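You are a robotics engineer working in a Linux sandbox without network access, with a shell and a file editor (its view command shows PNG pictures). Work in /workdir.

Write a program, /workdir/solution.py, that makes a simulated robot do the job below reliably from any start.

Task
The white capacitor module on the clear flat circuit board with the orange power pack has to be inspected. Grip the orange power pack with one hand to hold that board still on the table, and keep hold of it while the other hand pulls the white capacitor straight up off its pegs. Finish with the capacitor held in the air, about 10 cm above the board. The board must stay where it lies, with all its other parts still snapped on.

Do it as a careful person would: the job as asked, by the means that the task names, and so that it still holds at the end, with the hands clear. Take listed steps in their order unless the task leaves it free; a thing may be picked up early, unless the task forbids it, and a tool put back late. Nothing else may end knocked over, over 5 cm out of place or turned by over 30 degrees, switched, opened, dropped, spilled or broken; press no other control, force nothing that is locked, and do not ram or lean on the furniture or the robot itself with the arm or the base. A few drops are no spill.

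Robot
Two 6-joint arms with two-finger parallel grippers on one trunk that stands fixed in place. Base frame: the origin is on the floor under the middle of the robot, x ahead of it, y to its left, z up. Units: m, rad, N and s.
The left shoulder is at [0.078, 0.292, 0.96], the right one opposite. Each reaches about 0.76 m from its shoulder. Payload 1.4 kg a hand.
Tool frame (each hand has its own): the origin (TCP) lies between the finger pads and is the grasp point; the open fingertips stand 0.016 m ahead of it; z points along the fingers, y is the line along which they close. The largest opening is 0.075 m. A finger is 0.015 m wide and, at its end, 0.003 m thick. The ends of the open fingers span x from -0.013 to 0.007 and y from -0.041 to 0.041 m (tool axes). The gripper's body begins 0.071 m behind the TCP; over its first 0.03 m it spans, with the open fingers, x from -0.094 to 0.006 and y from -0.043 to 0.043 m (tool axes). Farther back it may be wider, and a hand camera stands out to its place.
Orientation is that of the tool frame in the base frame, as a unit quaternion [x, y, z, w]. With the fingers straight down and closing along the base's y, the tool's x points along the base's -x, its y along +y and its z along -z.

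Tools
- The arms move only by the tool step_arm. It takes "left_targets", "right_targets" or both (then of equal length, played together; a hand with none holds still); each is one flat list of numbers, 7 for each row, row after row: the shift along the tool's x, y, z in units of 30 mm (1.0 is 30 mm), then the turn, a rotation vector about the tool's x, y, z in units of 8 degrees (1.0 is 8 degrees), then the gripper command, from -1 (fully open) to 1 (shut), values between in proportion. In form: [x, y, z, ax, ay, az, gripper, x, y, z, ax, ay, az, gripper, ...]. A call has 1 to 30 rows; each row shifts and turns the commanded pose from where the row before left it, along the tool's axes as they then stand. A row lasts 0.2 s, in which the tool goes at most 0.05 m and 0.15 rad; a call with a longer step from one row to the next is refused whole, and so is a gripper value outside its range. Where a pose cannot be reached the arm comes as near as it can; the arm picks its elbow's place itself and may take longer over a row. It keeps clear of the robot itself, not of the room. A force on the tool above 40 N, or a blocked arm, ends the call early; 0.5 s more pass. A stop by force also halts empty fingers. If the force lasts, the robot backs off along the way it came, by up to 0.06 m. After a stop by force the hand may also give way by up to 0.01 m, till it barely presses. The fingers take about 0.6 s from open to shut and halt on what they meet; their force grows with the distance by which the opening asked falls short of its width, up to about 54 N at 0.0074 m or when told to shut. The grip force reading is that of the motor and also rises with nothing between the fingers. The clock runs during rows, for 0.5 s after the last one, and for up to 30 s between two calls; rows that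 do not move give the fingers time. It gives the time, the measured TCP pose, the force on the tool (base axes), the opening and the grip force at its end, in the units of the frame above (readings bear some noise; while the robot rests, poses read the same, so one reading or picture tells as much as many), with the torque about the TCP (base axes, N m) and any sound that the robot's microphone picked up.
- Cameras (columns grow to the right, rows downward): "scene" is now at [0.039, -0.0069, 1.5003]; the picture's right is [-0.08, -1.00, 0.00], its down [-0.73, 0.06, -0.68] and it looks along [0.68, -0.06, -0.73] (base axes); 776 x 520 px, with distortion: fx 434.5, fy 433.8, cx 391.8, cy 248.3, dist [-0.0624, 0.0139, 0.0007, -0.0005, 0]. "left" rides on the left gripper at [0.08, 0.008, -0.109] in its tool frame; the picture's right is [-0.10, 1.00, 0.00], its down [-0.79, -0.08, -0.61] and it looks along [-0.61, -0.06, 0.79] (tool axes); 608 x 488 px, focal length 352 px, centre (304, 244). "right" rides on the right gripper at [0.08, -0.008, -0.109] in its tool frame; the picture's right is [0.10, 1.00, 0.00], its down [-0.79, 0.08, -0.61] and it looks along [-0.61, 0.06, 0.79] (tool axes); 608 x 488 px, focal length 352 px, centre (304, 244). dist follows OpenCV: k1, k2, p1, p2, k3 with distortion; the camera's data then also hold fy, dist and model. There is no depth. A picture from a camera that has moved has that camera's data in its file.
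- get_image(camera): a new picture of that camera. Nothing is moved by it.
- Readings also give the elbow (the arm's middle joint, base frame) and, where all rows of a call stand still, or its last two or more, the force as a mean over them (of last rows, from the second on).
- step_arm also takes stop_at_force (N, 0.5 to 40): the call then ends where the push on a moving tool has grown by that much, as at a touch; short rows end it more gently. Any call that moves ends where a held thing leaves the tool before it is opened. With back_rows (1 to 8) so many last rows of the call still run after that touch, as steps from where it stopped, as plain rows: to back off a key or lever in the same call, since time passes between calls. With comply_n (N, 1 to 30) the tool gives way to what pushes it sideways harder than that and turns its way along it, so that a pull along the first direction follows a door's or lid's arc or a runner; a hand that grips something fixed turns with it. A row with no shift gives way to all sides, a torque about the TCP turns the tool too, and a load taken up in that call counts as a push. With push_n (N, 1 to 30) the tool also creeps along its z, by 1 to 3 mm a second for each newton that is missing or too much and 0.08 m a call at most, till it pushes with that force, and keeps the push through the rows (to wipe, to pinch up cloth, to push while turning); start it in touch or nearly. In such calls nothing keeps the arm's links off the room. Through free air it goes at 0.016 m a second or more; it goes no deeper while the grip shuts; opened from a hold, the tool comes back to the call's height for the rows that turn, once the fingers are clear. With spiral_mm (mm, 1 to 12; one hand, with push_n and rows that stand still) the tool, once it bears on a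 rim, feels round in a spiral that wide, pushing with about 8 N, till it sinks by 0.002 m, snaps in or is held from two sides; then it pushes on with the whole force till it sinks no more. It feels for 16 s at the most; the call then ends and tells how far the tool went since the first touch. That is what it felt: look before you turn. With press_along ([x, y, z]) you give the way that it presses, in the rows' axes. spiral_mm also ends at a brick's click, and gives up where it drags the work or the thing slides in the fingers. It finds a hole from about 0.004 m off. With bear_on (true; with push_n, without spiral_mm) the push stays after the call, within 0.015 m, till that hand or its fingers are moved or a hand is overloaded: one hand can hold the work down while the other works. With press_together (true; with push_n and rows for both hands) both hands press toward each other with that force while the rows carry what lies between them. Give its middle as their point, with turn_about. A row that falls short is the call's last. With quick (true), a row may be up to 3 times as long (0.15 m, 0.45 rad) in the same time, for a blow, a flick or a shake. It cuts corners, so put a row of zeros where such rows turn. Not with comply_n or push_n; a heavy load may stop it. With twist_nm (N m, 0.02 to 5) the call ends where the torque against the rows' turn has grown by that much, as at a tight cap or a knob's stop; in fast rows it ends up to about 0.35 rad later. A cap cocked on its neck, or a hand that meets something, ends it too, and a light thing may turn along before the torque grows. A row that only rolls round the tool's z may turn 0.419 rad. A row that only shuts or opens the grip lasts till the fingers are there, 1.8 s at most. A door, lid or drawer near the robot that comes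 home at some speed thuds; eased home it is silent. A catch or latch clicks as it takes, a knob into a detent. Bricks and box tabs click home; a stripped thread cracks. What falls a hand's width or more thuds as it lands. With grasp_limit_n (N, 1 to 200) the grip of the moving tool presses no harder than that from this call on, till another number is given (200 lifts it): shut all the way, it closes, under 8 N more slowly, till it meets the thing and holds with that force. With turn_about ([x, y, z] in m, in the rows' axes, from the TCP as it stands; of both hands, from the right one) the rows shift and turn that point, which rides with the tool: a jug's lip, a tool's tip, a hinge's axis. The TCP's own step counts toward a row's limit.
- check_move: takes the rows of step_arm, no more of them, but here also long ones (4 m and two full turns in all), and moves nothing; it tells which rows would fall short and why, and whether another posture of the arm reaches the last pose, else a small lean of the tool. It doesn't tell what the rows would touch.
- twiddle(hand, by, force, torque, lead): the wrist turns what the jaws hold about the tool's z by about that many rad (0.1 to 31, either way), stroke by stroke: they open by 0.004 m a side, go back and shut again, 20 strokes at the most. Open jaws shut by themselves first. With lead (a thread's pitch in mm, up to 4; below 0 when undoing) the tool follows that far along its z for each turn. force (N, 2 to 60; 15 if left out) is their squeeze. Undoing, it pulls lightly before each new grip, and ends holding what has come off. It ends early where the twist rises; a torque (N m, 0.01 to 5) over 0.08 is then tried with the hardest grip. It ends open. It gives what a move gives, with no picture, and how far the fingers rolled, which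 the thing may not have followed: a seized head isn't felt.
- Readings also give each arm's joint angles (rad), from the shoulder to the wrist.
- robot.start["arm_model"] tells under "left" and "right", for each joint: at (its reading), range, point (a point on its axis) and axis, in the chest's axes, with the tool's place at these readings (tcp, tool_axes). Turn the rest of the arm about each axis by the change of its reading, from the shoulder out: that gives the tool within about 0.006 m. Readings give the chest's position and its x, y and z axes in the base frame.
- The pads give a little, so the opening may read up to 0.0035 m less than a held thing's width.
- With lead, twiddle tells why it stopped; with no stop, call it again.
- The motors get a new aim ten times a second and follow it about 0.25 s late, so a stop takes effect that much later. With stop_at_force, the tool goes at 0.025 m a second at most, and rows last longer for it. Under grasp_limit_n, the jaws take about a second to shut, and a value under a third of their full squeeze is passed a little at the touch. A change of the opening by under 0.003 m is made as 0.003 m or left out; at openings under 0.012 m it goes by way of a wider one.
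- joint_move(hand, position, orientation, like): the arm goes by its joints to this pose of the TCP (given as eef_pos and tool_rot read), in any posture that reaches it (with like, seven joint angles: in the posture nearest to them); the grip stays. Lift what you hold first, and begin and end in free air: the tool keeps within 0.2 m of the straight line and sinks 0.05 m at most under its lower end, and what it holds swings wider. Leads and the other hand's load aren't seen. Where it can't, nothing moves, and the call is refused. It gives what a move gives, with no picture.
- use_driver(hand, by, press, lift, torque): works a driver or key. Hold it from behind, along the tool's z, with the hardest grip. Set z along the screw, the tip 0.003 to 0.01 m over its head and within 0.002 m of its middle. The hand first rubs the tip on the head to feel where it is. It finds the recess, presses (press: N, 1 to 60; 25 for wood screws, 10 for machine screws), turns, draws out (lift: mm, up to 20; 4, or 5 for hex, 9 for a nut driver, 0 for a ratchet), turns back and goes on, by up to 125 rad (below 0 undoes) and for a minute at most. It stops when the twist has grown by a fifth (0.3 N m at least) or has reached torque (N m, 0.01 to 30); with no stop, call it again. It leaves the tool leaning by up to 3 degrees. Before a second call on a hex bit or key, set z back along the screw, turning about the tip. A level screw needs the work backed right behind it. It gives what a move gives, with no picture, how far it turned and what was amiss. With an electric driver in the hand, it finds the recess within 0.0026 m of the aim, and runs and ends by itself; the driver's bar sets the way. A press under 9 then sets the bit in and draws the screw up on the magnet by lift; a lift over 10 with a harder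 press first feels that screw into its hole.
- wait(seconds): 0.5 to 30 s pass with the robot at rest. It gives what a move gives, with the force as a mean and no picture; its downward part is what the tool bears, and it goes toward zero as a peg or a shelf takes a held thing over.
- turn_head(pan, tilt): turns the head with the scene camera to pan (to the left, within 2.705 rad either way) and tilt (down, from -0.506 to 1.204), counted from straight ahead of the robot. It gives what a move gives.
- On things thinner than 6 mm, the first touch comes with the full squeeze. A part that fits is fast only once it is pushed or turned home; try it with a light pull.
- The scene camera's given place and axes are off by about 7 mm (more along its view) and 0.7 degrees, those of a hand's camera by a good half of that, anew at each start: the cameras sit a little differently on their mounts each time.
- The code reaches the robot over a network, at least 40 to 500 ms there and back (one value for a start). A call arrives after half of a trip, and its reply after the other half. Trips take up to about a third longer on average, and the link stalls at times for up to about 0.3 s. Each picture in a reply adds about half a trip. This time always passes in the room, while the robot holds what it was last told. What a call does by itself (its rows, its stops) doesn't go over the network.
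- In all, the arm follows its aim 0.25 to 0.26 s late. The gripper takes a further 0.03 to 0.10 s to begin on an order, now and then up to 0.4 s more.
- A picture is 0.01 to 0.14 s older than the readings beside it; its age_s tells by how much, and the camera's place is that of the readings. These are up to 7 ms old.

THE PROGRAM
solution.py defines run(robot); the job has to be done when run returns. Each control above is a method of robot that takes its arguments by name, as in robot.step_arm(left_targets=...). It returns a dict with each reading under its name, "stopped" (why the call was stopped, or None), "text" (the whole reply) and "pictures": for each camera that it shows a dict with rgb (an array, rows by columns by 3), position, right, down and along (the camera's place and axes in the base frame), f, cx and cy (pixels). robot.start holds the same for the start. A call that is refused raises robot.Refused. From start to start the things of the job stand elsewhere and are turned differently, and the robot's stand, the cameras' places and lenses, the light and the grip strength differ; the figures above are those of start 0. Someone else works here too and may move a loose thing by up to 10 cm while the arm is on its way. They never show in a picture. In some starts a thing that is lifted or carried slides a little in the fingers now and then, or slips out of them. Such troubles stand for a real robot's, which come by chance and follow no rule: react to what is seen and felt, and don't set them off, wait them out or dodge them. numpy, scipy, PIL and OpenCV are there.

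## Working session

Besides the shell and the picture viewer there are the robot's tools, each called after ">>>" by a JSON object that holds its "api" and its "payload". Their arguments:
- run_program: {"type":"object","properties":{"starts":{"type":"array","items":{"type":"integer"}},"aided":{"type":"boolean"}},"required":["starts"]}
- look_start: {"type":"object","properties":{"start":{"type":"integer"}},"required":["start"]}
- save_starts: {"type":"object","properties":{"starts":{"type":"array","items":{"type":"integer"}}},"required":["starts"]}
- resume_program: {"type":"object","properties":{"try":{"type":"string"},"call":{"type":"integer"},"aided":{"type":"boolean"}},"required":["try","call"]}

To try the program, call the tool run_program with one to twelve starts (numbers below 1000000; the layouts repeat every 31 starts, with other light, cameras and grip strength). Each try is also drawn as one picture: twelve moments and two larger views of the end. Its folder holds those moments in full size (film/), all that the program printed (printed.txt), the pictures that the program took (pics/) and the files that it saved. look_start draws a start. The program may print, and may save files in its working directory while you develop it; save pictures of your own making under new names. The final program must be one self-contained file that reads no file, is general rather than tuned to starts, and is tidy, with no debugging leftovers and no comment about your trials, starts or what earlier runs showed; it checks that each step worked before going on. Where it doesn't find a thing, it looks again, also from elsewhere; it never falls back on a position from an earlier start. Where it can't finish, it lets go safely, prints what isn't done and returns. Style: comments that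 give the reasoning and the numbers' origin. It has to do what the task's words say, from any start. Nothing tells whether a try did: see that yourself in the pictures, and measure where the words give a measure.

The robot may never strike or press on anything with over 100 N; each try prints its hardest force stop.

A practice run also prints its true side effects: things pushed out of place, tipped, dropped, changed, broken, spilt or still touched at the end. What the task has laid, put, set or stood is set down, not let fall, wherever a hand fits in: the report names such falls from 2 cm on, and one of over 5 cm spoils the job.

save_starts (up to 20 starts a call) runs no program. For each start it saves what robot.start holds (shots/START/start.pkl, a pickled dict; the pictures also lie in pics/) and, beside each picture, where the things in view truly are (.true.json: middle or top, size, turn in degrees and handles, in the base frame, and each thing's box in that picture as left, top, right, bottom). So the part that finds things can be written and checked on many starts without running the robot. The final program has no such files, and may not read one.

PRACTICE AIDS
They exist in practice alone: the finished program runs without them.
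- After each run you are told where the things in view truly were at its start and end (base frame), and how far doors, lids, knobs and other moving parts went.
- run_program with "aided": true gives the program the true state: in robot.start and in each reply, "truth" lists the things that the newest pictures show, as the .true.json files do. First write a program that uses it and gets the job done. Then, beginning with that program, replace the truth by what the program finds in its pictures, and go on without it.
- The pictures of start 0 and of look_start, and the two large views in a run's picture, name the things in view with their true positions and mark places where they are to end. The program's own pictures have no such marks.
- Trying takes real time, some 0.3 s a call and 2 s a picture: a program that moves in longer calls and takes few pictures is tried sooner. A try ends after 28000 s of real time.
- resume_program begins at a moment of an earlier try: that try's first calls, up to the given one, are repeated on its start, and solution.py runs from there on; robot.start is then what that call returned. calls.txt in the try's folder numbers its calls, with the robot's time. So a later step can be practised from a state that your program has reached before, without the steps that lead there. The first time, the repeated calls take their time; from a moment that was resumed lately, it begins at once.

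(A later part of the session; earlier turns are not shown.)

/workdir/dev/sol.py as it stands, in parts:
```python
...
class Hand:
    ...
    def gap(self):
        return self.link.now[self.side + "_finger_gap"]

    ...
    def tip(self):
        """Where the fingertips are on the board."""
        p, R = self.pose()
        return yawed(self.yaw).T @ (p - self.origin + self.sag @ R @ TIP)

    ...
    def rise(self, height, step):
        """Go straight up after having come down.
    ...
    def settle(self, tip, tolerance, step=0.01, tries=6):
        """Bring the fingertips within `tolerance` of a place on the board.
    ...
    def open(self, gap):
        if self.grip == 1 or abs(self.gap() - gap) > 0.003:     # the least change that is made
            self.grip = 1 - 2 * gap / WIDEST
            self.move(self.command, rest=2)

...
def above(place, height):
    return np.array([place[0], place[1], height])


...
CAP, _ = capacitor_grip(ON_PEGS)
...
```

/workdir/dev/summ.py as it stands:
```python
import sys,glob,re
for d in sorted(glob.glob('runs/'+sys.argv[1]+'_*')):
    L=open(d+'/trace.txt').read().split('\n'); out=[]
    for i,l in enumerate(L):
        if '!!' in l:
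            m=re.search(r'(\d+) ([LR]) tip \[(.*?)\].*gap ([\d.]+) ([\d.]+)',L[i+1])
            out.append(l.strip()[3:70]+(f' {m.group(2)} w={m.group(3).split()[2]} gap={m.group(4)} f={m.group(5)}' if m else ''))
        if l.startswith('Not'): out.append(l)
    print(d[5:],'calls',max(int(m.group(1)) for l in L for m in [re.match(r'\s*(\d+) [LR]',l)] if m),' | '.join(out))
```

View /tmp/b.png

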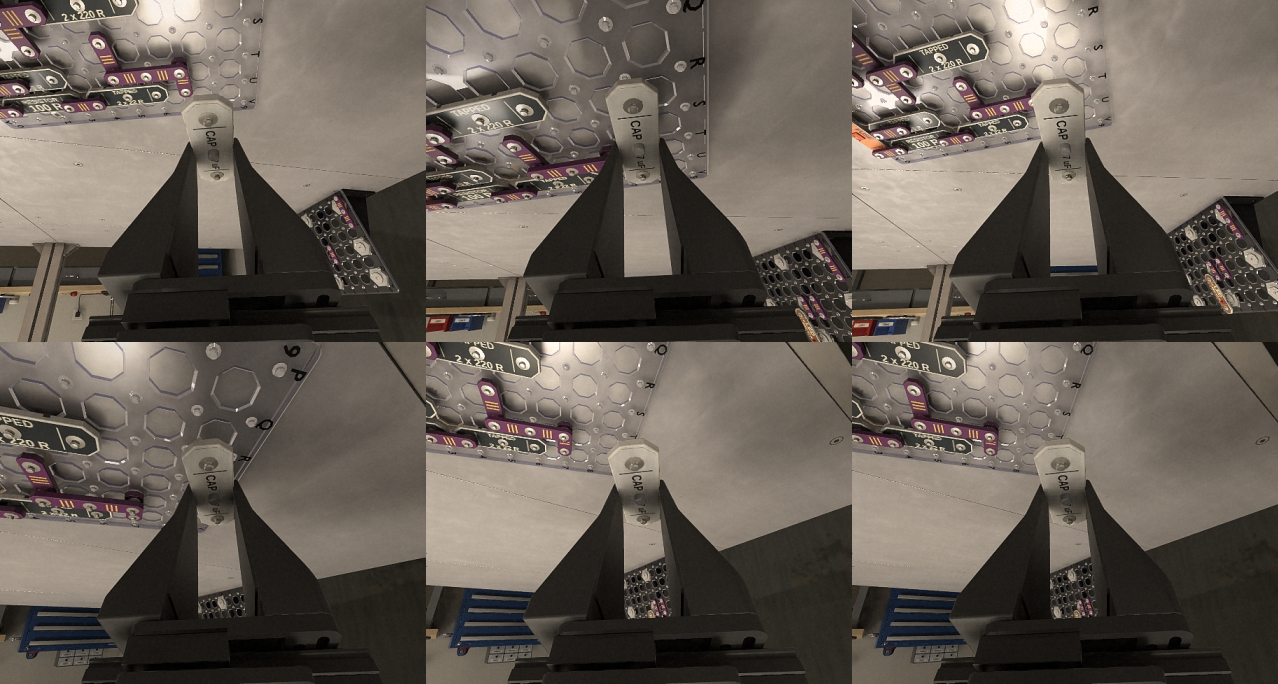

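```bash
cd /workdir; for d in runs/03[01]_*; do echo $d; grep -E "^[0-9]+ L tip|L look|!!" $d/trace.txt | tail -12 | grep -E "gap 2[12]|look|!!" | cut -c1-150 | sed 's/cal \[[^]]*\]//' | head -9; done | head -130
```

```text
runs/030_start60
27 L tip [-2.3 97.5  4.6] lag [ 2.5 -1.3 11.6] F [-5.3  1.8  3.4] gap 22.3 2.0  t 45.6
28 L tip [-2.3 97.4  4.7] lag [ 2.5 -1.4 11.7] F [-2.7  0.8  3.4] gap 22.1 4.9  t 48.1
29 L tip [-2.2 97.5  4.6] lag [ 2.6 -1.3 11.6] F [-4.5  0.9  3.9] gap 21.4 18.5  t 49.7
30 L tip [-2.4 97.3  4.6] lag [ 2.5 -1.5 11.6] F [-4.2  1.2  3.7] gap 21.2 52.9  t 51.2
31 L tip [-2.4 96.6  6.4] lag [-2.4  0.8 -9.8] F [ 2.1 -1.5 -2.1] gap 21.2 53.1  t 53.1
   !! 32 ['heard: pop']
32 L tip [-2.7 97.6 25.1] lag [ -2.9   1.7 -11.1] F [-2.9  0.9 -2.7] gap 21.2 53.3  t 55.2
   33 L look True [(14, 0.74)]  tip [-3.1 98.7 24. ] o [536.1  43.3 804.4] yaw 16.7 sag [-0.3  3.4  0. ]
34 L tip [  0.5  96.1 109.9] lag [-0.4  0.9 -6.1] F [-6.5  3.4 -3.7] gap 21.0 54.7  t 58.5
runs/030_start61
32 L tip [-1.7 97.3  5.4] lag [ 2.  -3.2  5.4] F [ 1.8 -1.5  1.9] gap 22.3 2.3  t 47.2
33 L tip [-1.7 97.3  5.1] lag [ 2.  -3.2 12.1] F [ 0.5 -1.1  3.6] gap 22.3 1.4  t 48.6
34 L tip [-1.5 97.4  4.9] lag [ 2.1 -3.1 11.9] F [1.  0.  4.2] gap 22.1 5.0  t 51.2
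35 L tip [-1.5 97.4  4.9] lag [ 2.1 -3.1 11.9] F [ 0.6 -1.   3.8] gap 21.5 18.5  t 52.6
36 L tip [-1.4 97.3  4.9] lag [ 2.2 -3.1 11.9] F [ 0.5 -1.   3.6] gap 21.2 51.0  t 54.1
   !! 37 ['heard: pop']
37 L tip [-1.5 96.3  9.2] lag [-2.   2.2 -7.6] F [-2.4 -0.6 -1.4] gap 21.2 51.0  t 56.1
38 L tip [-1.8 96.8 26.9] lag [-2.3  2.6 -9.9] F [-0.2 -0.4 -2. ] gap 21.2 51.2  t 58.1
   39 L look True [(13, 0.68)]  tip [-1.8 98.  26.3] o [541.4   5.8 797.8] yaw 18.7 sag [-2.  -2.6 -0. ]
runs/030_start62
   !! 36 ['heard: pop']
36 L tip [-3.8 97.7  4. ] lag [-2.4 -1.9 11. ] F [ 3.  -2.3  5.9] gap 22.2 1.6  t 58.9
37 L tip [-3.9 97.7  4. ] lag [-2.5 -1.9 11. ] F [-0.1  0.4  4.8] gap 22.2 4.1  t 61.9
38 L tip [-3.8 97.9  4. ] lag [-2.5 -1.7 11. ] F [0.6 0.  4.8] gap 21.5 17.8  t 63.5
39 L tip [-3.8 97.9  4. ] lag [-2.5 -1.7 11. ] F [-0.1 -0.3  4. ] gap 21.1 52.3  t 65.6
40 L tip [-6.1 97.7  9. ] lag [ 0.6  0.6 -6. ] F [ 1.5 -1.2 -2.6] gap 21.1 51.6  t 67.8
41 L tip [-8.7 99.5 25.2] lag [-2.3  1.2 -9.8] F [ 0.2  0.4 -1.9] gap 21.1 52.1  t 69.9
   42 L look True [(14, 0.74)]  tip [ -8.7 101.2  24.5] o [545.1  51.1 801.5] yaw 22.9 sag [ 3.7  0.9 -0. ]
43 L tip [ -1.5  95.8 111.9] lag [-0.1  0.2 -3.1] F [-1.   1.  -1.1] gap 21.1 51.8  t 74.0
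runs/030_start63
30 L tip [-3.6 97.5  7.2] lag [ 2.9 -2.9  7.8] F [-1.5 -0.3  1. ] gap 22.2 1.3  t 52.7
31 L tip [-3.1 97.8  6.3] lag [ 3.2 -2.5 13.3] F [ 4.5 -0.8  3.2] gap 22.5 2.4  t 54.3
32 L tip [-3.3 97.2  5.6] lag [ 3.2 -3.1 12.6] F [ 0.6 -0.7  4.3] gap 21.9 5.1  t 56.9
33 L tip [-3.3 97.3  5.6] lag [ 3.2 -3.  12.6] F [0.7 0.  4.7] gap 21.6 19.3  t 58.5
34 L tip [-3.3 97.3  5.6] lag [ 3.2 -3.  12.6] F [1.2 1.3 3.2] gap 21.0 55.0  t 60.0
   !! 35 ['heard: pop']
35 L tip [-1.8 95.1 13.2] lag [-1.2  1.6 -5. ] F [-2.3  0.4 -2.4] gap 21.0 55.0  t 62.2
36 L tip [-3.4 96.1 29.4] lag [-2.9  1.9 -8.8] F [-0.9  0.2 -2.3] gap 21.0 54.8  t 64.4
   37 L look True [(14, 0.7)]  tip [-2.7 97.5 28. ] o [543.7  96.4 804.1] yaw 21.2 sag [-0.7  3.1  0. ]
runs/030_start64
26 L tip [-2.5 97.5  5.3] lag [ 3.3 -0.7 12.3] F [ 2.8 -0.4  4.7] gap 22.4 2.0  t 40.7
27 L tip [-2.3 97.7  5.3] lag [ 3.4 -0.5 12.3] F [ 1.9 -1.2  4.7] gap 22.0 4.8  t 43.3
28 L tip [-2.2 97.8  5.3] lag [ 3.5 -0.3 12.3] F [ 2.3 -2.1  4.7] gap 21.5 19.4  t 44.6
29 L tip [-2.4 97.6  5.3] lag [ 3.4 -0.6 12.3] F [ 1.4 -0.9  4.5] gap 21.1 55.3  t 46.0
   !! 30 ['heard: pop']
30 L tip [-0.2 96.8 10.2] lag [-1.2  0.5 -7.4] F [ 6.8 -4.  -1.9] gap 21.1 55.2  t 48.0
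31 L tip [-3.  97.5 27.8] lag [-3.9  0.3 -9.8] F [ 1.8 -1.1 -2.4] gap 21.1 54.8  t 49.9
   32 L look True [(15, 0.79)]  tip [-2.6 98.7 26.2] o [537.4  46.7 801.2] yaw 18.0 sag [-0.5  1.  -0. ]
33 L tip [  1.6  96.1 109.8] lag [ 0.2  0.5 -5.1] F [-3.1  1.9 -2.5] gap 21.1 54.9  t 52.6
runs/030_start84
29 L tip [-3.1 98.3  5.5] lag [ 1.7 -0.9 12.5] F [-0.2 -0.6  3.5] gap 22.3 1.3  t 45.9
30 L tip [-3.  98.3  5.3] lag [ 1.8 -0.8 12.3] F [ 3.1 -1.6  4.5] gap 22.1 4.5  t 48.3
31 L tip [-3.  98.1  5.4] lag [ 1.8 -1.  12.4] F [ 0.1 -0.1  3.8] gap 21.4 18.5  t 49.7
32 L tip [-3.  98.1  5.4] lag [ 1.8 -1.  12.4] F [ 0.3 -0.6  4.6] gap 21.2 51.2  t 51.2
   !! 33 ['heard: pop']
33 L tip [-2.7 97.1  9.3] lag [-1.2  0.1 -8.5] F [ 0.8 -0.8 -1.6] gap 21.2 51.4  t 53.2
34 L tip [-4.4 97.6 25.4] lag [ -2.9   0.  -12.4] F [-0.8  0.6 -1.9] gap 21.2 51.2  t 55.2
   35 L look True [(13, 0.68)]  tip [-4.2 99.  24.1] o [592.1  51.1 800.1] yaw 19.7 sag [-0.6 -0.7  0. ]
36 L tip [ -0.7  97.  112.5] lag [-0.3  1.  -4.3] F [-3.   1.3 -2.7] gap 21.2 51.3  t 58.7
runs/031_start65
   !! 25 ['heard: pop']
25 L tip [-2.  98.3  5.7] lag [ 2.9 -0.4  6.8] rot [-0.   0.3 -0.1] F [ 2.9 -1.5  2.5] gap 22.4 1.6  t 46.2
26 L tip [-2.  98.3  5.2] lag [ 2.9 -0.4 12.2] rot [-0.1  0.2 -0.1] F [ 2.9 -2.2  5.3] gap 22.4 1.6  t 47.5
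27 L tip [-1.9 98.2  5.1] lag [ 3.1 -0.4 12.1] rot [-0.   0.3 -0.1] F [-3.   0.5  3.6] gap 22.1 5.0  t 50.2
28 L tip [-1.8 98.3  5.2] lag [ 3.1 -0.3 12.2] rot [-0.1  0.2 -0.1] F [ 3.2 -1.5  4.8] gap 21.6 18.2  t 51.7
29 L tip [-1.8 98.6  5.1] lag [ 3.  -0.  12.1] rot [-0.1  0.2 -0.1] F [-3.   0.1  4.8] gap 21.3 50.4  t 53.2
30 L tip [ 0.2 96.4 12.9] lag [-0.5 -1.3 -4.3] rot [-0.5 -0.2 -0.2] F [ 6.1 -1.6 -0.3] gap 21.3 50.1  t 55.3
31 L tip [-1.6 99.2 27.4] lag [-3.   0.6 -9.8] rot [-0.   0.3 -0.1] F [ 0.2 -0.7 -1.8] gap 21.3 50.7  t 57.4
   32 L look True [(14, 0.74)]  tip [-1.9 99.2 25.9] o [542.5  49.9 802.1] yaw 20.1 sag [1.7 1.3 0. ]
runs/031_start66
26 L tip [-2.8 97.2  5.3] lag [ 1.9 -2.2 12.3] rot [-0.2 -0.  -0.1] F [ 1.8 -1.   4.6] gap 21.1 45.7  t 45.1
27 L tip [-2.8 97.1  5.4] lag [ 1.9 -2.3 12.4] rot [-0.2 -0.  -0.1] F [ 2.2 -2.   4.7] gap 21.8 8.1  t 47.5
28 L tip [-2.7 97.2  5.4] lag [ 2.  -2.2 12.4] rot [-0.2 -0.  -0.1] F [ 3.3 -1.6  4.9] gap 21.6 18.7  t 48.8
29 L tip [-2.5 97.5  5.2] lag [ 2.  -1.8 12.2] rot [-0.2 -0.   0. ] F [-2.4  2.1  3.5] gap 21.1 48.0  t 50.2
   !! 30 ['heard: pop']
30 L tip [-3.1 95.6 10.3] lag [-1.8 -0.2 -7.1] rot [-0.3 -0.  -0.2] F [ 7.6 -3.1 -1. ] gap 21.1 48.1  t 52.2
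31 L tip [-4.1 97.6 26. ] lag [ -3.4   1.2 -11.4] rot [ 0.1  0.2 -0.1] F [ 0.7 -0.4 -3.3] gap 21.1 48.6  t 54.2
   32 L look True [(13, 0.68)]  tip [-3.4 99.2 24.4] o [545.1 -10.4 806.6] yaw 21.9 sag [1.9 6.1 0. ]
33 L tip [  0.7  94.3 119.5] lag [-0.  -0.3  3.2] rot [-1.4 -0.8 -0. ] F [-3.6  3.  -1.3] gap 21.1 48.2  t 57.1
runs/031_start73
25 L tip [-3.1 97.9  6.4] lag [ 1.1 -2.3  6.4] rot [-0.2 -0.2  0.2] F [ 0.2 -1.2  0.7] gap 22.2 1.8  t 40.9
26 L tip [-2.9 98.   5. ] lag [ 1.2 -2.1 12. ] rot [-0.3 -0.3  0.3] F [ 0.5 -0.4  4.7] gap 22.2 2.0  t 42.3
27 L tip [-2.8 98.2  4.7] lag [ 1.3 -1.9 11.7] rot [-0.3 -0.3  0.3] F [-2.7  0.   3.9] gap 22.2 4.7  t 45.0
28 L tip [-2.8 98.2  4.7] lag [ 1.3 -1.9 11.7] rot [-0.3 -0.3  0.3] F [-2.4 -0.3  3.5] gap 21.5 16.7  t 46.4
29 L tip [-2.8 98.2  4.6] lag [ 1.3 -1.9 11.6] rot [-0.3 -0.3  0.3] F [-3.9  0.7  3.3] gap 21.1 55.7  t 47.9
   !! 30 ['heard: pop']
30 L tip [-1.9 96.9 11.1] lag [-0.1  1.1 -5.1] rot [-0.6 -0.5  0.1] F [ 6.7 -1.9 -0.8] gap 21.1 55.2  t 49.7
31 L tip [-5.2 99.2 26.7] lag [-3.8  1.9 -9.5] rot [-0.1  0.   0.2] F [-2.  -0.9 -3.2] gap 21.1 55.6  t 51.8
   32 L look True [(13, 0.68)]  tip [-4.5 99.4 26.1] o [546.6  97.9 803.5] yaw 22.3 sag [-0.   2.9 -0. ]
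runs/031_start76
25 L tip [-3.3 97.7  5.4] lag [ 1.3 -2.1  6.3] rot [ 0.   0.6 -0.1] F [-3.5  0.8  0.6] gap 22.2 1.5  t 38.7
26 L tip [-3.2 97.7  4.7] lag [ 1.4 -2.  11.7] rot [ 0.   0.6 -0.1] F [-1.2  0.6  2.8] gap 22.2 2.1  t 40.2
27 L tip [-3.1 97.6  4.7] lag [ 1.5 -2.1 11.7] rot [ 0.   0.5 -0. ] F [ 0.6 -1.4  4.3] gap 22.2 3.9  t 42.8
28 L tip [-3.1 97.7  4.7] lag [ 1.5 -2.  11.7] rot [ 0.   0.5 -0.3] F [ 1.  -1.8  5.2] gap 21.5 18.4  t 44.3
29 L tip [-2.9 97.8  4.8] lag [ 1.6 -1.8 11.8] rot [-0.1  0.5 -0.1] F [ 2.7 -2.1  4.5] gap 21.1 49.9  t 45.8
30 L tip [-4.4 96.9  9. ] lag [-2.7  0.4 -7.6] rot [-0.1  0.5 -0.4] F [-6.1  3.9 -1.4] gap 21.1 49.9  t 47.8
31 L tip [-4.5 98.2 25.4] lag [ -3.    1.6 -11.2] rot [ 0.2  0.9 -0.4] F [ 0.8  0.  -2.5] gap 21.1 50.0  t 49.9
   32 L look True [(13, 0.68)]  tip [-4.7 99.2 24.4] o [536.9  -8.5 805.7] yaw 17.9 sag [1.1 4.1 0. ]
33 L tip [ -0.4  96.  110.3] lag [-0.4  0.8 -5.9] rot [-0.8 -0.2 -0. ] F [-0.4  1.1 -1.8] gap 21.1 50.6  t 53.1
runs/031_start81
30 L tip [-2.5 97.9  7. ] lag [ 2.4 -0.7  6.7] rot [-0.4  0.  -0. ] F [ 0.1 -1.7  2.4] gap 22.2 1.5  t 48.7
31 L tip [-2.4 97.9  5.2] lag [ 2.4 -0.7 12.2] rot [-0.4 -0.2  0. ] F [ 2.  -1.2  4.2] gap 22.2 1.6  t 50.3
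32 L tip [-2.3 98.   5.2] lag [ 2.5 -0.5 12.2] rot [-0.5 -0.2 -0. ] F [-0.6 -0.7  3.6] gap 22.0 5.1  t 52.9
33 L tip [-2.3 98.   5.2] lag [ 2.5 -0.5 12.2] rot [-0.5 -0.2 -0. ] F [-1.1 -0.5  4.2] gap 21.5 19.6  t 54.5
34 L tip [-2.2 98.   5.2] lag [ 2.6 -0.5 12.2] rot [-0.5 -0.2 -0. ] F [-0.3 -0.4  4.3] gap 21.3 52.6  t 56.0
35 L tip [-2.  97.8  6.4] lag [ -2.4   0.4 -11. ] rot [-0.6 -0.4  0.1] F [ 6.5 -1.8 -3. ] gap 21.3 52.6  t 58.2
   !! 36 ['heard: pop']
36 L tip [-2.8 98.2 27.7] lag [-3.3  0.5 -9.7] rot [-0.4 -0.1  0. ] F [ 0.9 -0.1 -2.4] gap 21.3 52.6  t 60.4
   37 L look True [(13, 0.68)]  tip [-3.2 98.7 27. ] o [543.6 101.7 798.2] yaw 20.9 sag [ 0.5 -0.4  0. ]
runs/031_start82
28 L tip [-3.7 97.7  5.4] lag [ 2.9 -0.9  8.1] rot [-0.2  0.3  0. ] F [ 1.7 -1.4  2.1] gap 22.4 1.7  t 45.1
29 L tip [-3.7 97.7  5.2] lag [ 2.9 -0.9 12.2] rot [-0.2  0.3  0. ] F [ 4.5 -2.5  3.2] gap 22.4 1.8  t 46.4
30 L tip [-3.7 97.5  5.1] lag [ 2.9 -1.1 12.1] rot [-0.3  0.1 -0.1] F [ 3.2 -1.   4.3] gap 22.0 4.4  t 49.1
31 L tip [-3.5 97.8  5. ] lag [ 3.  -0.8 12. ] rot [-0.2  0.1 -0. ] F [-1.4  0.2  3.2] gap 21.5 19.3  t 50.6
32 L tip [-3.4 97.9  5. ] lag [ 3.1 -0.6 12. ] rot [-0.2  0.1 -0. ] F [-1.6  1.2  3.4] gap 21.2 53.2  t 52.2
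   !! 33 ['heard: pop']
33 L tip [-2.2 96.3 11.4] lag [-1.6 -0.4 -5.6] rot [-0.6 -0.4 -0.1] F [ 4.8 -1.1  0.1] gap 21.2 53.1  t 54.3
34 L tip [-4.1 98.3 27.2] lag [-3.9  0.7 -9.8] rot [-0.3  0.1 -0.1] F [ 1.5 -0.8 -2. ] gap 21.2 53.0  t 56.4
   35 L look True [(12, 0.63)]  tip [-3.6 98.5 26. ] o [593.4 102.8 797. ] yaw 20.9 sag [-0.  -1.6  0. ]
```

```bash
cd /workdir/dev; ls -lt | head -50; for f in e[1-8].py; do echo "== $f"; cat $f | cut -c1-200; done | head -170
```

```text
total 22892
-rw-r--r-- 1 agent agent      519 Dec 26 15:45 t14.py
-rw-r--r-- 1 agent agent      321 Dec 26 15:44 t13.py
-rw-r--r-- 1 agent agent      652 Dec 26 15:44 t11.py
-rw-r--r-- 1 agent agent    45590 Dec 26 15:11 sol.py
-rw-r--r-- 1 agent agent     1090 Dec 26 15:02 e9.py
-rw-r--r-- 1 agent agent      466 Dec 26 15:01 t12.py
-rw-r--r-- 1 agent agent     1992 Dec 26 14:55 mkres.py
-rw-r--r-- 1 agent agent      668 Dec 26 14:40 e8.py
-rw-r--r-- 1 agent agent      957 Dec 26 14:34 pk.py
-rw-r--r-- 1 agent agent     2500 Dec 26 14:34 hook.py
-rw-r--r-- 1 agent agent    34783 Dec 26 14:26 sol_v1.py
-rw-r--r-- 1 agent agent      935 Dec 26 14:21 t10.py
-rw-r--r-- 1 agent agent     1057 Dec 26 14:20 t9.py
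-rw-r--r-- 1 agent agent      953 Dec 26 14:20 t8.py
-rw-r--r-- 1 agent agent      715 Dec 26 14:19 t7.py
-rw-r--r-- 1 agent agent      842 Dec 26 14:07 e7.py
-rw-r--r-- 1 agent agent      666 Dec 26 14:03 e6.py
-rw-r--r-- 1 agent agent     1163 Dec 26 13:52 e5.py
-rw-r--r-- 1 agent agent      557 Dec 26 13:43 summ.py
-rw-r--r-- 1 agent agent       86 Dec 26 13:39 e4.py
-rw-r--r-- 1 agent agent      194 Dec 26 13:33 e3.py
-rw-r--r-- 1 agent agent     1258 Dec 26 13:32 ori.py
-rw-r--r-- 1 agent agent      661 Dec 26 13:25 e2.py
-rw-r--r-- 1 agent agent      548 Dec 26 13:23 closing2.py
-rw-r--r-- 1 agent agent       95 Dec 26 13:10 e1.py
-rw-r--r-- 1 agent agent      478 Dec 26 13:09 closing.py
-rw-r--r-- 1 agent agent      563 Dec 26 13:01 t6.py
-rw-r--r-- 1 agent agent      953 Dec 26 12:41 lg.py
-rw-r--r-- 1 agent agent      793 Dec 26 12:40 t5.py
-rw-r--r-- 1 agent agent      829 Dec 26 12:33 t4.py
-rw-r--r-- 1 agent agent     3258 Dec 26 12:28 s1.py
-rw-r--r-- 1 agent agent     1043 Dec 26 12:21 exp1.py
-rw-r--r-- 1 agent agent     5304 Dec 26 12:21 ctl0.py
-rw-r--r-- 1 agent agent 23184076 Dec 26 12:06 poses.pkl
-rw-r--r-- 1 agent agent     5361 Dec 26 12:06 vis0.py
-rw-r--r-- 1 agent agent     2491 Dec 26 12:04 t3.py
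-rw-r--r-- 1 agent agent      638 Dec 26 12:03 t2.py
-rw-r--r-- 1 agent agent     1244 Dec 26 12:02 t1.py
-rw-r--r-- 1 agent agent     1032 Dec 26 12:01 mount.py
-rw-r--r-- 1 agent agent     1214 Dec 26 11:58 reach.py
-rw-r--r-- 1 agent agent     2976 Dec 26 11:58 base.py
-rw-r--r-- 1 agent agent      494 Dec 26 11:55 mont.py
== e1.py
def exp(job):
    h=job.holder
    h.shift(-0.012,step=0.002)
    h.squeeze(5,12,20,30,40,200)
== e2.py
_TRUTH=True
def resnap(job):
    h=job.puller
    h.open(0.036); h.rise(0.02,step=0.005)
    h.open(0.012)
    h.look(tilt_doubt=0.01)
    h.settle(np.array([0.014,0.098,0.016]),[0.003,0.002,0.003],step=0.004,tries=3)
    for k in range(5):
        h.shift(-0.015,step=0.003,rest=1)
        if 'click' in job.link.now['text']: break
    h.shift(0.015*(k+1),step=0.006)
    h.rise(0.02,step=0.005); h.open(0.036)
def exp(job):
    h=job.puller
    h.squeeze(6,20)
    print('pops',job.link.pops)
    resnap(job)
    job.descend(h,CAP,CAP_OPENING)
    h.shift(-0.006,step=0.002)
    h.squeeze(6,20,200)
    h.rise(0.02,step=0.003)
    print('pops',job.link.pops)
== e3.py
_TRUTH=False
def exp(job):
    h=job.puller
    job.holder.shift(0.010,step=0.002); job.holder.open(0.064); job.holder.rise(0.004,0.002)
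    h.squeeze(6,20,200)
    _print('pops',job.link.pops)
== e4.py
_TRUTH=False
def exp(job):
    h=job.puller
    h.squeeze(200)
    h.rise(0.01,0.002)
== e5.py
_TRUTH=False
def strat(job,place):
    h=job.holder
    if MODE=='S8':
        ok=h.settle(above(place,0.021),[0.003,0.0012,0.002],step=0.004,tries=6)
        lag=h.pose()[0][2]-h.command[0][2]
        h.shift(min(lag-0.007,0)-0.001,step=0.002)
        h.grip=1.0
        h.shift(-0.015,step=0.0006,grasp_limit_n=6,rest=2)
    if MODE=='S7':
        ok=h.settle(above(place,0.021),[0.003,0.0012,0.002],step=0.004,tries=6)
        h.open(0.051)
        h.press(0.0155,0.017)
        h.squeeze(6)
    return ok
def exp(job):
    h=job.holder; rng=np.random.default_rng(SEED)
    for k in range(N):
        place=np.array([-0.083,-0.088,0])+rng.uniform(-1,1,3)*[0.002,0.0015,0]
        h.settle(above(place,0.032),[0.006,0.003,0.004],step=0.005,tries=3)
        h.look(tilt_doubt=0.01)
        true=h.sag; d=np.radians(rng.uniform(-1,1,3)); h.sag=turn(d)@h.sag
        ok=strat(job,place)
        a=(job.link.pops,h.tip()*1e3,h.gap()*1e3)
        h.squeeze(15)
        b=(job.link.pops,h.tip()*1e3,h.gap()*1e3)
        h.open(0.064); h.rise(0.025,0.005); h.sag=true
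        print('CYC',k,ok,place[:2]*1e3,*a,'|',*b,'|',job.link.pops)
        if job.link.pops: break
== e6.py
_TRUTH=False
def exp(job):
    h=job.holder
    for roll in ROLLS:
        h.roll=roll
        place=np.array([-0.083,-0.088,0])
        h.settle(above(place,0.036),[0.001,0.001,0.001],step=0.005,tries=2)
        h.look(tilt_doubt=0.01)
        ok=h.settle(above(place,0.0185),[0.003,0.0012,0.0015],step=0.004,tries=6)
        out=[]
        for f in (6,12,20,30,200):
            h.grip=1.0; h.move(h.command,rest=8 if f==6 else 3,grasp_limit_n=f)
            out+=[f,job.link.pops,h.tip()*1e3,round(h.gap()*1e3,1),'|']
            if job.link.pops: break
        print('CYC',roll,ok,*out)
        if job.link.pops: break
        h.open(0.064); h.rise(0.025,0.005)
== e7.py
_TRUTH=False
def exp(job):
    h=job.holder; rng=np.random.default_rng(SEED)
    for k,roll in enumerate(ROLLS):
        h.roll=roll
        place=np.array([-0.083,-0.088,0.018])+rng.uniform(-1,1,3)*[0.002,0.0015,0.001]
        h.settle(above(place,0.036),[0.006,0.003,0.004],step=0.005,tries=3)
        h.look(tilt_doubt=0.01)
        true=h.sag; d=np.radians(rng.uniform(-1,1,3)); h.sag=turn(d)@h.sag
        ok=h.settle(place,[0.003,0.0015,0.0015],step=0.004,tries=6)
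        out=[h.tip()*1e3,'|']
        def note(): out.extend([job.link.pops,h.tip()*1e3,round(h.gap()*1e3,1),'|'])
        h.squeeze(10); note()
        h.press(1,0.016); note()
        h.move(h.command,rest=3,grasp_limit_n=30); note()
        h.open(0.064); h.rise(0.025,0.005); h.sag=true
        print('CYC',roll,ok,*out,job.link.pops)
        if job.link.pops: break
== e8.py
_TRUTH=False
def exp(job):
    h=job.puller; L=job.link; rng=np.random.default_rng(SEED)
    for k in range(N):
        out=[h.tip()*1e3]
        def note(n): out.append(f'{n}:{L.unsnapped} g{h.gap()*1e3:.1f} v{h.tip()[1]*1e3:.1f} w{h.tip()[2]*1e3:.1f} t{L.now["clock"]}')
        close(h,note)
        _print('CYC',k,*out)
        if L.unsnapped: break
        h.bear(0.003); h.open(0.036); h.rise(0.015,0.005)
        if L.unsnapped: _print('popped on release'); break
        place=CAP+rng.uniform(-1,1,3)*[0.002,0.0007,0.001]
        h.settle(above(place,0.03),[0.006,0.003,0.006],step=0.005,tries=3)
        h.settle(place,[0.003,0.001,0.003],step=0.004,tries=8)
```

```bash
cd /workdir; for n in 015 025 030 031; do python3 dev/summ.py $n; done | cut -c1-220; grep -nE "^2[0-9] L|!!" runs/031_start66/trace.txt | cut -c1-160; grep -nE "^2[0-9] L|!!" runs/031_start76/trace.txt | cut -c1-160
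```

```text
015_start40 calls 37 29 ['heard: pop'] L w=26.2 gap=21.1 f=48.2
015_start41 calls 39 27 ['heard: pop'] L w=5.5 gap=21.9 f=7.2 | 35 ['heard: pop, pop'] R w=14.2 gap=52.4 f=12.3
015_start42 calls 41 19 ['heard: pop, pop'] R w=15.7 gap=51.9 f=9.4 | 32 ['heard: pop'] L w=10.8 gap=21.1 f=57.1
015_start43 calls 38 25 ['heard: pop'] L w=5. gap=21.9 f=8.7
015_start44 calls 39 25 ['heard: pop'] L w=5.2 gap=22.1 f=6.2
015_start45 calls 41 17 ['heard: pop, pop', 'stopped in row 2 (right hand): the held thi R w=14.8 gap=52.3 f=9.5 | 27 ['heard: pop'] L w=5.3 gap=22.0 f=8.7
015_start46 calls 40 27 ['heard: pop'] L w=5. gap=21.9 f=7.0
015_start47 calls 39 25 ['heard: pop'] L w=4.6 gap=22.0 f=8.0
015_start48 calls 38 29 ['heard: pop'] L w=9.4 gap=21.0 f=58.4
015_start49 calls 38 26 ['heard: pop'] L w=5.5 gap=22.0 f=9.4
015_start50 calls 59 36 ['heard: pop, pop'] R w=15.5 gap=51.9 f=10.0 | 47 ['heard: pop'] L w=5.3 gap=22.2 f=4.3
015_start51 calls 42 16 ['heard: pop, pop'] R w=13.5 gap=52.8 f=6.2 | 30 ['heard: pop'] L w=8.8 gap=21.1 f=53.1
025_start52 calls 41 26 ['heard: pop'] L w=4.6 gap=22.0 f=4.8
025_start53 calls 47 18 ['heard: pop, pop'] R w=13.3 gap=53.1 f=4.4 | 37 ['heard: pop'] L w=11.3 gap=21.2 f=50.8
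025_start54 calls 40 30 ['heard: pop'] L w=5.3 gap=21.2 f=49.7
025_start55 calls 59 47 ['heard: pop'] L w=6.3 gap=22.0 f=5.7
025_start56 calls 38 29 ['heard: pop'] L w=10.6 gap=21.1 f=56.6
025_start57 calls 57 46 ['heard: pop'] L w=14.2 gap=21.3 f=51.9 | 53 ['stopped in row 6 (right hand): the held thing left the tool; t R w=14. gap=51.7 f=12.5
025_start58 calls 39 31 ['heard: pop'] L w=26.6 gap=21.2 f=52.0
025_start59 calls 38 25 ['heard: pop'] L w=5.3 gap=21.3 f=48.3
030_start60 calls 41 32 ['heard: pop'] L w=25.1 gap=21.2 f=53.3
030_start61 calls 46 37 ['heard: pop'] L w=9.2 gap=21.2 f=51.0
030_start62 calls 50 36 ['heard: pop'] L w=4. gap=22.2 f=1.6
030_start63 calls 44 35 ['heard: pop'] L w=13.2 gap=21.0 f=55.0
030_start64 calls 40 30 ['heard: pop'] L w=10.2 gap=21.1 f=55.2
030_start84 calls 43 33 ['heard: pop'] L w=9.3 gap=21.2 f=51.4
031_start65 calls 40 25 ['heard: pop'] L w=5.7 gap=22.4 f=1.6
031_start66 calls 41 30 ['heard: pop'] L w=10.3 gap=21.1 f=48.1
031_start73 calls 40 30 ['heard: pop'] L w=11.1 gap=21.1 f=55.2
031_start76 calls 41 25 ['heard: pop'] L w=5.4 gap=22.2 f=1.5
031_start81 calls 45 36 ['heard: pop'] L w=27.7 gap=21.3 f=52.6
031_start82 calls 43 33 ['heard: pop'] L w=11.4 gap=21.2 f=53.1
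27:21 L tip [-6.6 95.5 56.9] lag [-0.2 -1.1  3. ] rot [-0.2 -0.1 -0.5] F [ 1.  -1.5  0.4] gap 36.1 0.0  t 32.5
28:22 L tip [-3.7 96.4 35.6] lag [ 0.5 -2.4  6.5] rot [-0.2 -0.4  0.1] F [ 4.4 -2.7  1.2] gap 36.1 0.0  t 34.5
30:24 L tip [-3.  97.6  7.5] lag [ 1.6 -1.9  7.4] rot [-0.2  0.2  0.2] F [0.6 0.3 1.8] gap 36.1 0.1  t 37.2
31:25 L tip [-3.  97.5  7.2] lag [ 1.6 -2.1  7.1] rot [-0.1  0.1  0. ] F [ 0.4 -1.2  2.8] gap 22.2 2.0  t 43.2
32:26 L tip [-2.8 97.2  5.3] lag [ 1.9 -2.2 12.3] rot [-0.2 -0.  -0.1] F [ 1.8 -1.   4.6] gap 21.1 45.7  t 45.1
33:27 L tip [-2.8 97.1  5.4] lag [ 1.9 -2.3 12.4] rot [-0.2 -0.  -0.1] F [ 2.2 -2.   4.7] gap 21.8 8.1  t 47.5
34:28 L tip [-2.7 97.2  5.4] lag [ 2.  -2.2 12.4] rot [-0.2 -0.  -0.1] F [ 3.3 -1.6  4.9] gap 21.6 18.7  t 48.8
35:29 L tip [-2.5 97.5  5.2] lag [ 2.  -1.8 12.2] rot [-0.2 -0.   0. ] F [-2.4  2.1  3.5] gap 21.1 48.0  t 50.2
36:   !! 30 ['heard: pop']
27:21 L tip [-5.8 93.8 60.6] lag [ 0.6 -1.8  5.8] rot [-0.3 -0.4 -0. ] F [ 0.7 -0.1  2. ] gap 35.9 0.0  t 32.4
28:22 L tip [-3.8 97.7 33.3] lag [ 0.7 -2.1  7.1] rot [-0.  -0.3 -0.3] F [-0.2 -0.4  1.3] gap 35.9 0.0  t 34.5
30:24 L tip [-3.5 97.7  6.1] lag [ 1.1 -2.1  7. ] rot [-0.1  0.5 -0.1] F [-1.4 -0.2  0.9] gap 35.9 0.0  t 37.2
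31:   !! 25 ['heard: pop']
32:25 L tip [-3.3 97.7  5.4] lag [ 1.3 -2.1  6.3] rot [ 0.   0.6 -0.1] F [-3.5  0.8  0.6] gap 22.2 1.5  t 38.7
33:26 L tip [-3.2 97.7  4.7] lag [ 1.4 -2.  11.7] rot [ 0.   0.6 -0.1] F [-1.2  0.6  2.8] gap 22.2 2.1  t 40.2
34:27 L tip [-3.1 97.6  4.7] lag [ 1.5 -2.1 11.7] rot [ 0.   0.5 -0. ] F [ 0.6 -1.4  4.3] gap 22.2 3.9  t 42.8
35:28 L tip [-3.1 97.7  4.7] lag [ 1.5 -2.  11.7] rot [ 0.   0.5 -0.3] F [ 1.  -1.8  5.2] gap 21.5 18.4  t 44.3
36:29 L tip [-2.9 97.8  4.8] lag [ 1.6 -1.8 11.8] rot [-0.1  0.5 -0.1] F [ 2.7 -2.1  4.5] gap 21.1 49.9  t 45.8
```

```bash
cd /workdir; ls runs | awk -F_ '{print $1}' | uniq -c | tr '\n' ' '; ls runs/032*; for d in runs/02[6-9]_* runs/03[23]_*; do echo "== $d"; cut -c1-200 $d/printed.txt | head -14; done
```

```text
      1 003       1 004       1 005       1 006       3 007       3 008       1 009       1 010       1 011       1 012       1 013       8 014      12 015       1 016       1 017       1 018       1 019       1 020       1 021       1 022       1 023       1 024       8 025       1 026       1 027       1 028       1 029       6 030       6 031       1 032       1 033       1 034       1 035       1 036       1 037       1 038 calls.txt
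film
film.png
log.pkl
printed.txt
solution.py
trace.txt
== runs/026_start53
== runs/027_start53
== runs/028_start53
== runs/029_start53
== runs/032_start76
CYC 0 [-3.2 97.7  6.2] touch:1 g22.2 v98.2 w4.9 t40.8 bear:1 g22.2 v98.2 w4.4 t42.3 sq:1 g21.1 v98.6 w4.4 t48.1
== runs/033_start65
CYC 0 [ 15.8 150.2   2.4] touch:0 g22.4 v150.7 w1.7 t43.6 bear:1 g21.3 v150.8 w0.8 t45.8 sq:1 g21.3 v150.4 w1.1 t51.2
```

```bash
cd /workdir; for d in runs/032_* runs/033_*; do echo "== $d"; grep -n -A12 "^def close" $d/solution.py | cut -c1-200; head -3 $d/calls.txt; tail -5 $d/trace.txt | cut -c1-200; done; cat runs/031_start76/calls.txt | sed -n 20,30p; cat runs/031_start65/calls.txt | sed -n 20,30p;  grep -nE "^2[0-9] L|!!" runs/031_start65/trace.txt | cut -c1-160; grep -nE "^3[0-9] L|!!" runs/030_start62/trace.txt | cut -c1-160
```

```text
== runs/032_start76
976:def close(h,note):
977-    for g in (0.0285,0.025,0.0218):
978-        h.grip=1-2*g/WIDEST; h.move(h.command,rest=1)
979-    note('touch')
980-    h.bear(0.012,SURFACE); note('bear')
981-    h.squeeze(6,20,200); note('sq')
982-_TRUTH=False
983-def exp(job):
984-    h=job.puller; L=job.link; rng=np.random.default_rng(SEED)
985-    for k in range(N):
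986-        out=[h.tip()*1e3]
987-        def note(n): out.append(f'{n}:{L.unsnapped} g{h.gap()*1e3:.1f} v{h.tip()[1]*1e3:.1f} w{h.tip()[2]*1e3:.1f} t{L.now["clock"]}')
988-        close(h,note)
1 0.1 s get_image
2 6.0 s step_arm
3 6.1 s get_image
3 L tip [-2.7 98.2  4.9] lag [ 1.7 -1.5  5.8] rot [ 0.1  0.5 -0. ] F [ 1.2 -0.9  2.2] gap 22.2 1.1  t 40.8
4 L tip [-2.6 98.2  4.4] lag [ 1.8 -1.4 11.5] rot [-0.   0.4 -0. ] F [ 2.5 -2.7  4.9] gap 22.2 1.3  t 42.3
5 L tip [-2.6 98.3  4.3] lag [ 1.7 -1.3 11.4] rot [-0.1  0.3 -0.2] F [-3.8  1.5  2.9] gap 22.2 4.2  t 45.2
6 L tip [-2.7 98.4  4.3] lag [ 1.6 -1.2 11.4] rot [ 0.   0.4 -0.3] F [-5.1  2.2  3.1] gap 21.5 17.8  t 46.7
7 L tip [-2.6 98.6  4.4] lag [ 1.7 -1.  11.5] rot [-0.1  0.4 -0.2] F [-3.5  1.4  3.1] gap 21.1 50.4  t 48.1
== runs/033_start65
976:def close(h,note):
977-    for g in (0.0285,0.025,0.0218):
978-        h.grip=1-2*g/WIDEST; h.move(h.command,rest=1)
979-    note('touch')
980-    h.bear(0.012,SURFACE); note('bear')
981-    h.squeeze(6,20,200); note('sq')
982-_TRUTH=False
983-def exp(job):
984-    h=job.puller; L=job.link; rng=np.random.default_rng(SEED)
985-    for k in range(N):
986-        out=[h.tip()*1e3]
987-        def note(n): out.append(f'{n}:{L.unsnapped} g{h.gap()*1e3:.1f} v{h.tip()[1]*1e3:.1f} w{h.tip()[2]*1e3:.1f} t{L.now["clock"]}')
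988-        close(h,note)
1 0.1 s get_image
2 6.6 s step_arm
3 6.8 s get_image
   !! 4 ['heard: pop']
4 L tip [ 16.1 150.8   0.8] lag [ 4.6 54.9 11.1] rot [-0.1  5.   1.8] F [ 1.9 -0.2  5.9] gap 21.3 45.9  t 45.8
5 L tip [ 16.1 150.5   0.9] lag [ 4.6 54.7 11.3] rot [-0.5  4.5  1.7] F [ 2.1 -1.9  6.3] gap 21.8 8.6  t 48.2
6 L tip [ 15.6 150.2   1.1] lag [ 4.2 54.2 11.5] rot [-0.4  4.5  1.6] F [ 1.6 -0.7  5.7] gap 21.6 19.0  t 49.7
7 L tip [ 15.7 150.4   1.1] lag [ 4.2 54.4 11.5] rot [-0.4  4.5  1.6] F [-0.2 -0.2  4.7] gap 21.3 49.8  t 51.2
20 30.6 s get_image
21 32.4 s step_arm
22 34.5 s step_arm
23 34.7 s get_image
24 37.2 s step_arm
25 38.7 s step_arm
26 40.2 s step_arm
27 42.8 s step_arm
28 44.3 s step_arm
29 45.8 s step_arm
30 47.8 s step_arm
20 33.1 s get_image
21 35.0 s step_arm
22 37.1 s step_arm
23 37.2 s get_image
24 40.1 s step_arm
25 46.2 s step_arm
26 47.5 s step_arm
27 50.2 s step_arm
28 51.7 s step_arm
29 53.2 s step_arm
30 55.3 s step_arm
27:21 L tip [-6.1 97.3 58.2] lag [-0.7 -0.4  3.6] rot [-0.1 -0.5 -0.1] F [-1.9  0.5  0.2] gap 36.1 0.0  t 35.0
28:22 L tip [-2.2 96.3 35.8] lag [ 1.3 -1.4  7.4] rot [-0.2 -0.5 -0. ] F [ 1.8 -1.6  1.9] gap 36.1 0.1  t 37.1
30:24 L tip [-2.4 97.1  6.5] lag [ 3.  -1.6  7.6] rot [-0.   0.3 -0.1] F [0.2 0.5 1.9] gap 36.1 0.0  t 40.1
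31:   !! 25 ['heard: pop']
32:25 L tip [-2.  98.3  5.7] lag [ 2.9 -0.4  6.8] rot [-0.   0.3 -0.1] F [ 2.9 -1.5  2.5] gap 22.4 1.6  t 46.2
33:26 L tip [-2.  98.3  5.2] lag [ 2.9 -0.4 12.2] rot [-0.1  0.2 -0.1] F [ 2.9 -2.2  5.3] gap 22.4 1.6  t 47.5
34:27 L tip [-1.9 98.2  5.1] lag [ 3.1 -0.4 12.1] rot [-0.   0.3 -0.1] F [-3.   0.5  3.6] gap 22.1 5.0  t 50.2
35:28 L tip [-1.8 98.3  5.2] lag [ 3.1 -0.3 12.2] rot [-0.1  0.2 -0.1] F [ 3.2 -1.5  4.8] gap 21.6 18.2  t 51.7
36:29 L tip [-1.8 98.6  5.1] lag [ 3.  -0.  12.1] rot [-0.1  0.2 -0.1] F [-3.   0.1  4.8] gap 21.3 50.4  t 53.2
36:30 L tip [-4.5 98.7  4.9] lag [-0.9 -1.7  1.2] F [ 3.4 -1.7 -0.6] gap 35.9 0.0  t 49.4
37:31 L tip [-5.  98.2  4.7] lag [-1.6 -2.  -0.9] F [ 2.5 -0.8 -0.1] gap 35.9 0.0  t 50.6
38:32 L tip [-4.8 98.5  4.7] lag [-2.2 -1.8 -2.8] F [-0.1  0.1  0. ] gap 35.9 0.0  t 51.9
39:33 L tip [-4.8 98.5  5. ] lag [-2.8 -1.7 -4.5] F [ 4.6 -1.4 -1.2] gap 35.9 0.0  t 53.3
40:34 L tip [-4.7 98.5  5.1] lag [-3.3 -1.5 -6.2] F [ 0.6 -0.5 -1.1] gap 35.9 0.0  t 54.4
41:35 L tip [-4.4 97.5  5.4] lag [-2.7 -2.3 -5.9] F [ 2.3 -0.7  0.3] gap 22.2 1.5  t 56.0
42:   !! 36 ['heard: pop']
43:36 L tip [-3.8 97.7  4. ] lag [-2.4 -1.9 11. ] F [ 3.  -2.3  5.9] gap 22.2 1.6  t 58.9
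44:37 L tip [-3.9 97.7  4. ] lag [-2.5 -1.9 11. ] F [-0.1  0.4  4.8] gap 22.2 4.1  t 61.9
45:38 L tip [-3.8 97.9  4. ] lag [-2.5 -1.7 11. ] F [0.6 0.  4.8] gap 21.5 17.8  t 63.5
46:39 L tip [-3.8 97.9  4. ] lag [-2.5 -1.7 11. ] F [-0.1 -0.3  4. ] gap 21.1 52.3  t 65.6
```

```bash
cd /workdir; grep -nE "^2[0-9] L|!!" runs/031_start73/trace.txt | cut -c1-160; cat > dev/e10.py <<'E'
_TRUTH=False
def exp(job):
    h=job.puller; L=job.link
    for k,(dv,w) in enumerate(TRIALS):
        place=np.array([CAP[0],CAP[1]+dv*1e-3,w*1e-3])
        if k or MOVE_FIRST:
            h.settle(above(place,0.03),[0.006,0.002,0.006],step=0.005,tries=3)
            h.settle(place,[0.003,0.0007,0.001],step=0.004,tries=6)
        out=[h.tip()*1e3]
        def note(n): out.append(f'{n}:{L.unsnapped} g{h.gap()*1e3:.1f} v{h.tip()[1]*1e3:.1f} w{h.tip()[2]*1e3:.1f}')
        close(h,note)
        _print('CYC',k,*out)
        if L.unsnapped: break
        h.open(0.036); h.rise(0.015,0.005)
        if L.unsnapped: _print('popped on release'); break
E
python3 dev/mkres.py 031_start73 23 <(echo "MOVE_FIRST=True;TRIALS=[(0,9),(1,9),(-1,9),(2,9),(-2,9),(3,9),(-3,9),(0,6),(0,5),(1,5.5),(-1,5.5),(2,5.5),(-2,5.5),(3,5.5),(-3,5.5)]
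def close(h,note):
    h.open(0.0222); note('touch')"; cat dev/e10.py); sed -n 22,25p runs/031_start73/calls.txt
```

```text
27:21 L tip [-8.2 97.5 57.3] lag [-3.  -1.1  3.4] rot [-0.   0.2 -0.8] F [-4.9  1.1 -1.2] gap 35.9 0.0  t 34.3
28:22 L tip [-1.5 95.8 34.9] lag [-0.  -2.2  6.3] rot [-0.2 -0.3  0.3] F [ 3.2 -0.6  1.3] gap 35.9 0.1  t 36.5
30:24 L tip [-3.1 98.5  7.1] lag [ 0.9 -1.8  7.1] rot [ 0.1 -0.1  0.2] F [ 1.1 -1.4  2. ] gap 35.9 0.1  t 39.4
31:25 L tip [-3.1 97.9  6.4] lag [ 1.1 -2.3  6.4] rot [-0.2 -0.2  0.2] F [ 0.2 -1.2  0.7] gap 22.2 1.8  t 40.9
32:26 L tip [-2.9 98.   5. ] lag [ 1.2 -2.1 12. ] rot [-0.3 -0.3  0.3] F [ 0.5 -0.4  4.7] gap 22.2 2.0  t 42.3
33:27 L tip [-2.8 98.2  4.7] lag [ 1.3 -1.9 11.7] rot [-0.3 -0.3  0.3] F [-2.7  0.   3.9] gap 22.2 4.7  t 45.0
34:28 L tip [-2.8 98.2  4.7] lag [ 1.3 -1.9 11.7] rot [-0.3 -0.3  0.3] F [-2.4 -0.3  3.5] gap 21.5 16.7  t 46.4
35:29 L tip [-2.8 98.2  4.6] lag [ 1.3 -1.9 11.6] rot [-0.3 -0.3  0.3] F [-3.9  0.7  3.3] gap 21.1 55.7  t 47.9
36:   !! 30 ['heard: pop']
22 36.5 s step_arm
23 36.6 s get_image
24 39.4 s step_arm
25 40.9 s step_arm
```

>>> {"api": "resume_program", "payload": {"try": "031_start73", "call": 23}}

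```text
start 73: the program ran to its end; ended at 110 s after 51 calls; force stops 0; side effects: power pack is still touched; picture: runs/039_start73/film.png
truly, at the start (base frame, m): power pack middle [0.508, -0.016, 0.816], turned 20.0 degrees; capacitor module middle [0.506, 0.192, 0.81], turned 20.0 degrees; tapped resistor middle [0.509, 0.104, 0.81], turned 20.0 degrees; upper medium link middle [0.552, 0.149, 0.817], turned 20.0 degrees; short link middle [0.556, 0.18, 0.81], turned 20.0 degrees; short link middle [0.548, 0.118, 0.81], turned 20.0 degrees; short link middle [0.523, 0.064, 0.817], turned 20.0 degrees; circuit board middle [0.54, 0.1, 0.804], turned 20.0 degrees; jack plug middle [0.491, 0.0, 0.835], turned 20.0 degrees; lower medium link middle [0.528, 0.051, 0.81], turned 20.0 degrees; tapped resistor middle [0.588, 0.132, 0.81], turned 20.0 degrees; short link middle [0.524, 0.02, 0.81], turned 20.0 degrees; lead middle [0.488, -0.035, 0.843]; short link middle [0.602, 0.093, 0.817], turned 20.0 degrees; tapped resistor middle [0.59, 0.044, 0.81], turned 20.0 degrees; short link middle [0.595, 0.031, 0.817], turned 20.0 degrees
truly, at the end (base frame, m): power pack middle [0.51, -0.016, 0.816], turned 20.0 degrees; capacitor module middle [0.507, 0.193, 0.81], turned 20.0 degrees; jack plug middle [0.492, 0.0, 0.835], turned 20.0 degrees; lead middle [0.49, -0.035, 0.843]; short link middle [0.526, 0.02, 0.81], turned 20.0 degrees; short link middle [0.556, 0.181, 0.81], turned 20.0 degrees; slide switch module middle [0.559, -0.027, 0.817], turned 20.0 degrees; upper medium link middle [0.553, 0.15, 0.817], turned 20.0 degrees; lower medium link middle [0.529, 0.051, 0.81], turned 20.0 degrees; short link middle [0.525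, 0.064, 0.817], turned 20.0 degrees; short link middle [0.549, 0.118, 0.81], turned 20.0 degrees; tapped resistor middle [0.51, 0.104, 0.81], turned 20.0 degrees; circuit board middle [0.541, 0.1, 0.804], turned 20.0 degrees; tapped resistor middle [0.589, 0.133, 0.81], turned 20.0 degrees; short link middle [0.597, 0.031, 0.817], turned 20.0 degrees; tapped resistor middle [0.592, 0.044, 0.81], turned 20.0 degrees
CYC 0 [-4.1 97.9  9. ] touch:0 g22.2 v97.8 w8.9
CYC 1 [-4.6 99.2  7. ] touch:0 g22.2 v98.4 w7.2
CYC 2 [-3.8 97.   9.1] touch:0 g22.2 v97.1 w8.8
CYC 3 [-4.2 99.7  9. ] touch:0 g22.6 v98.5 w9.4
CYC 4 [-4.8 96.5  7.5] touch:0 g22.6 v96.3 w7.5
CYC 5 [ -4.5 100.7   8.7] touch:1 g22.6 v99.5 w9.0
```

```bash
cd /workdir; python3 dev/mkres.py 031_start76 23 <(echo "MOVE_FIRST=True;TRIALS=[(0,9),(0.5,9),(-0.5,9),(1,9),(-1,9),(0,8),(0.5,8),(-0.5,8),(1,8),(-1,8),(0,7),(0.5,7),(-0.5,7),(0,6),(0,5),(0.5,6),(-0.5,6)]
def close(h,note):
    h.open(0.0222); note('touch')"; cat dev/e10.py)
```

```text
(no output)
```

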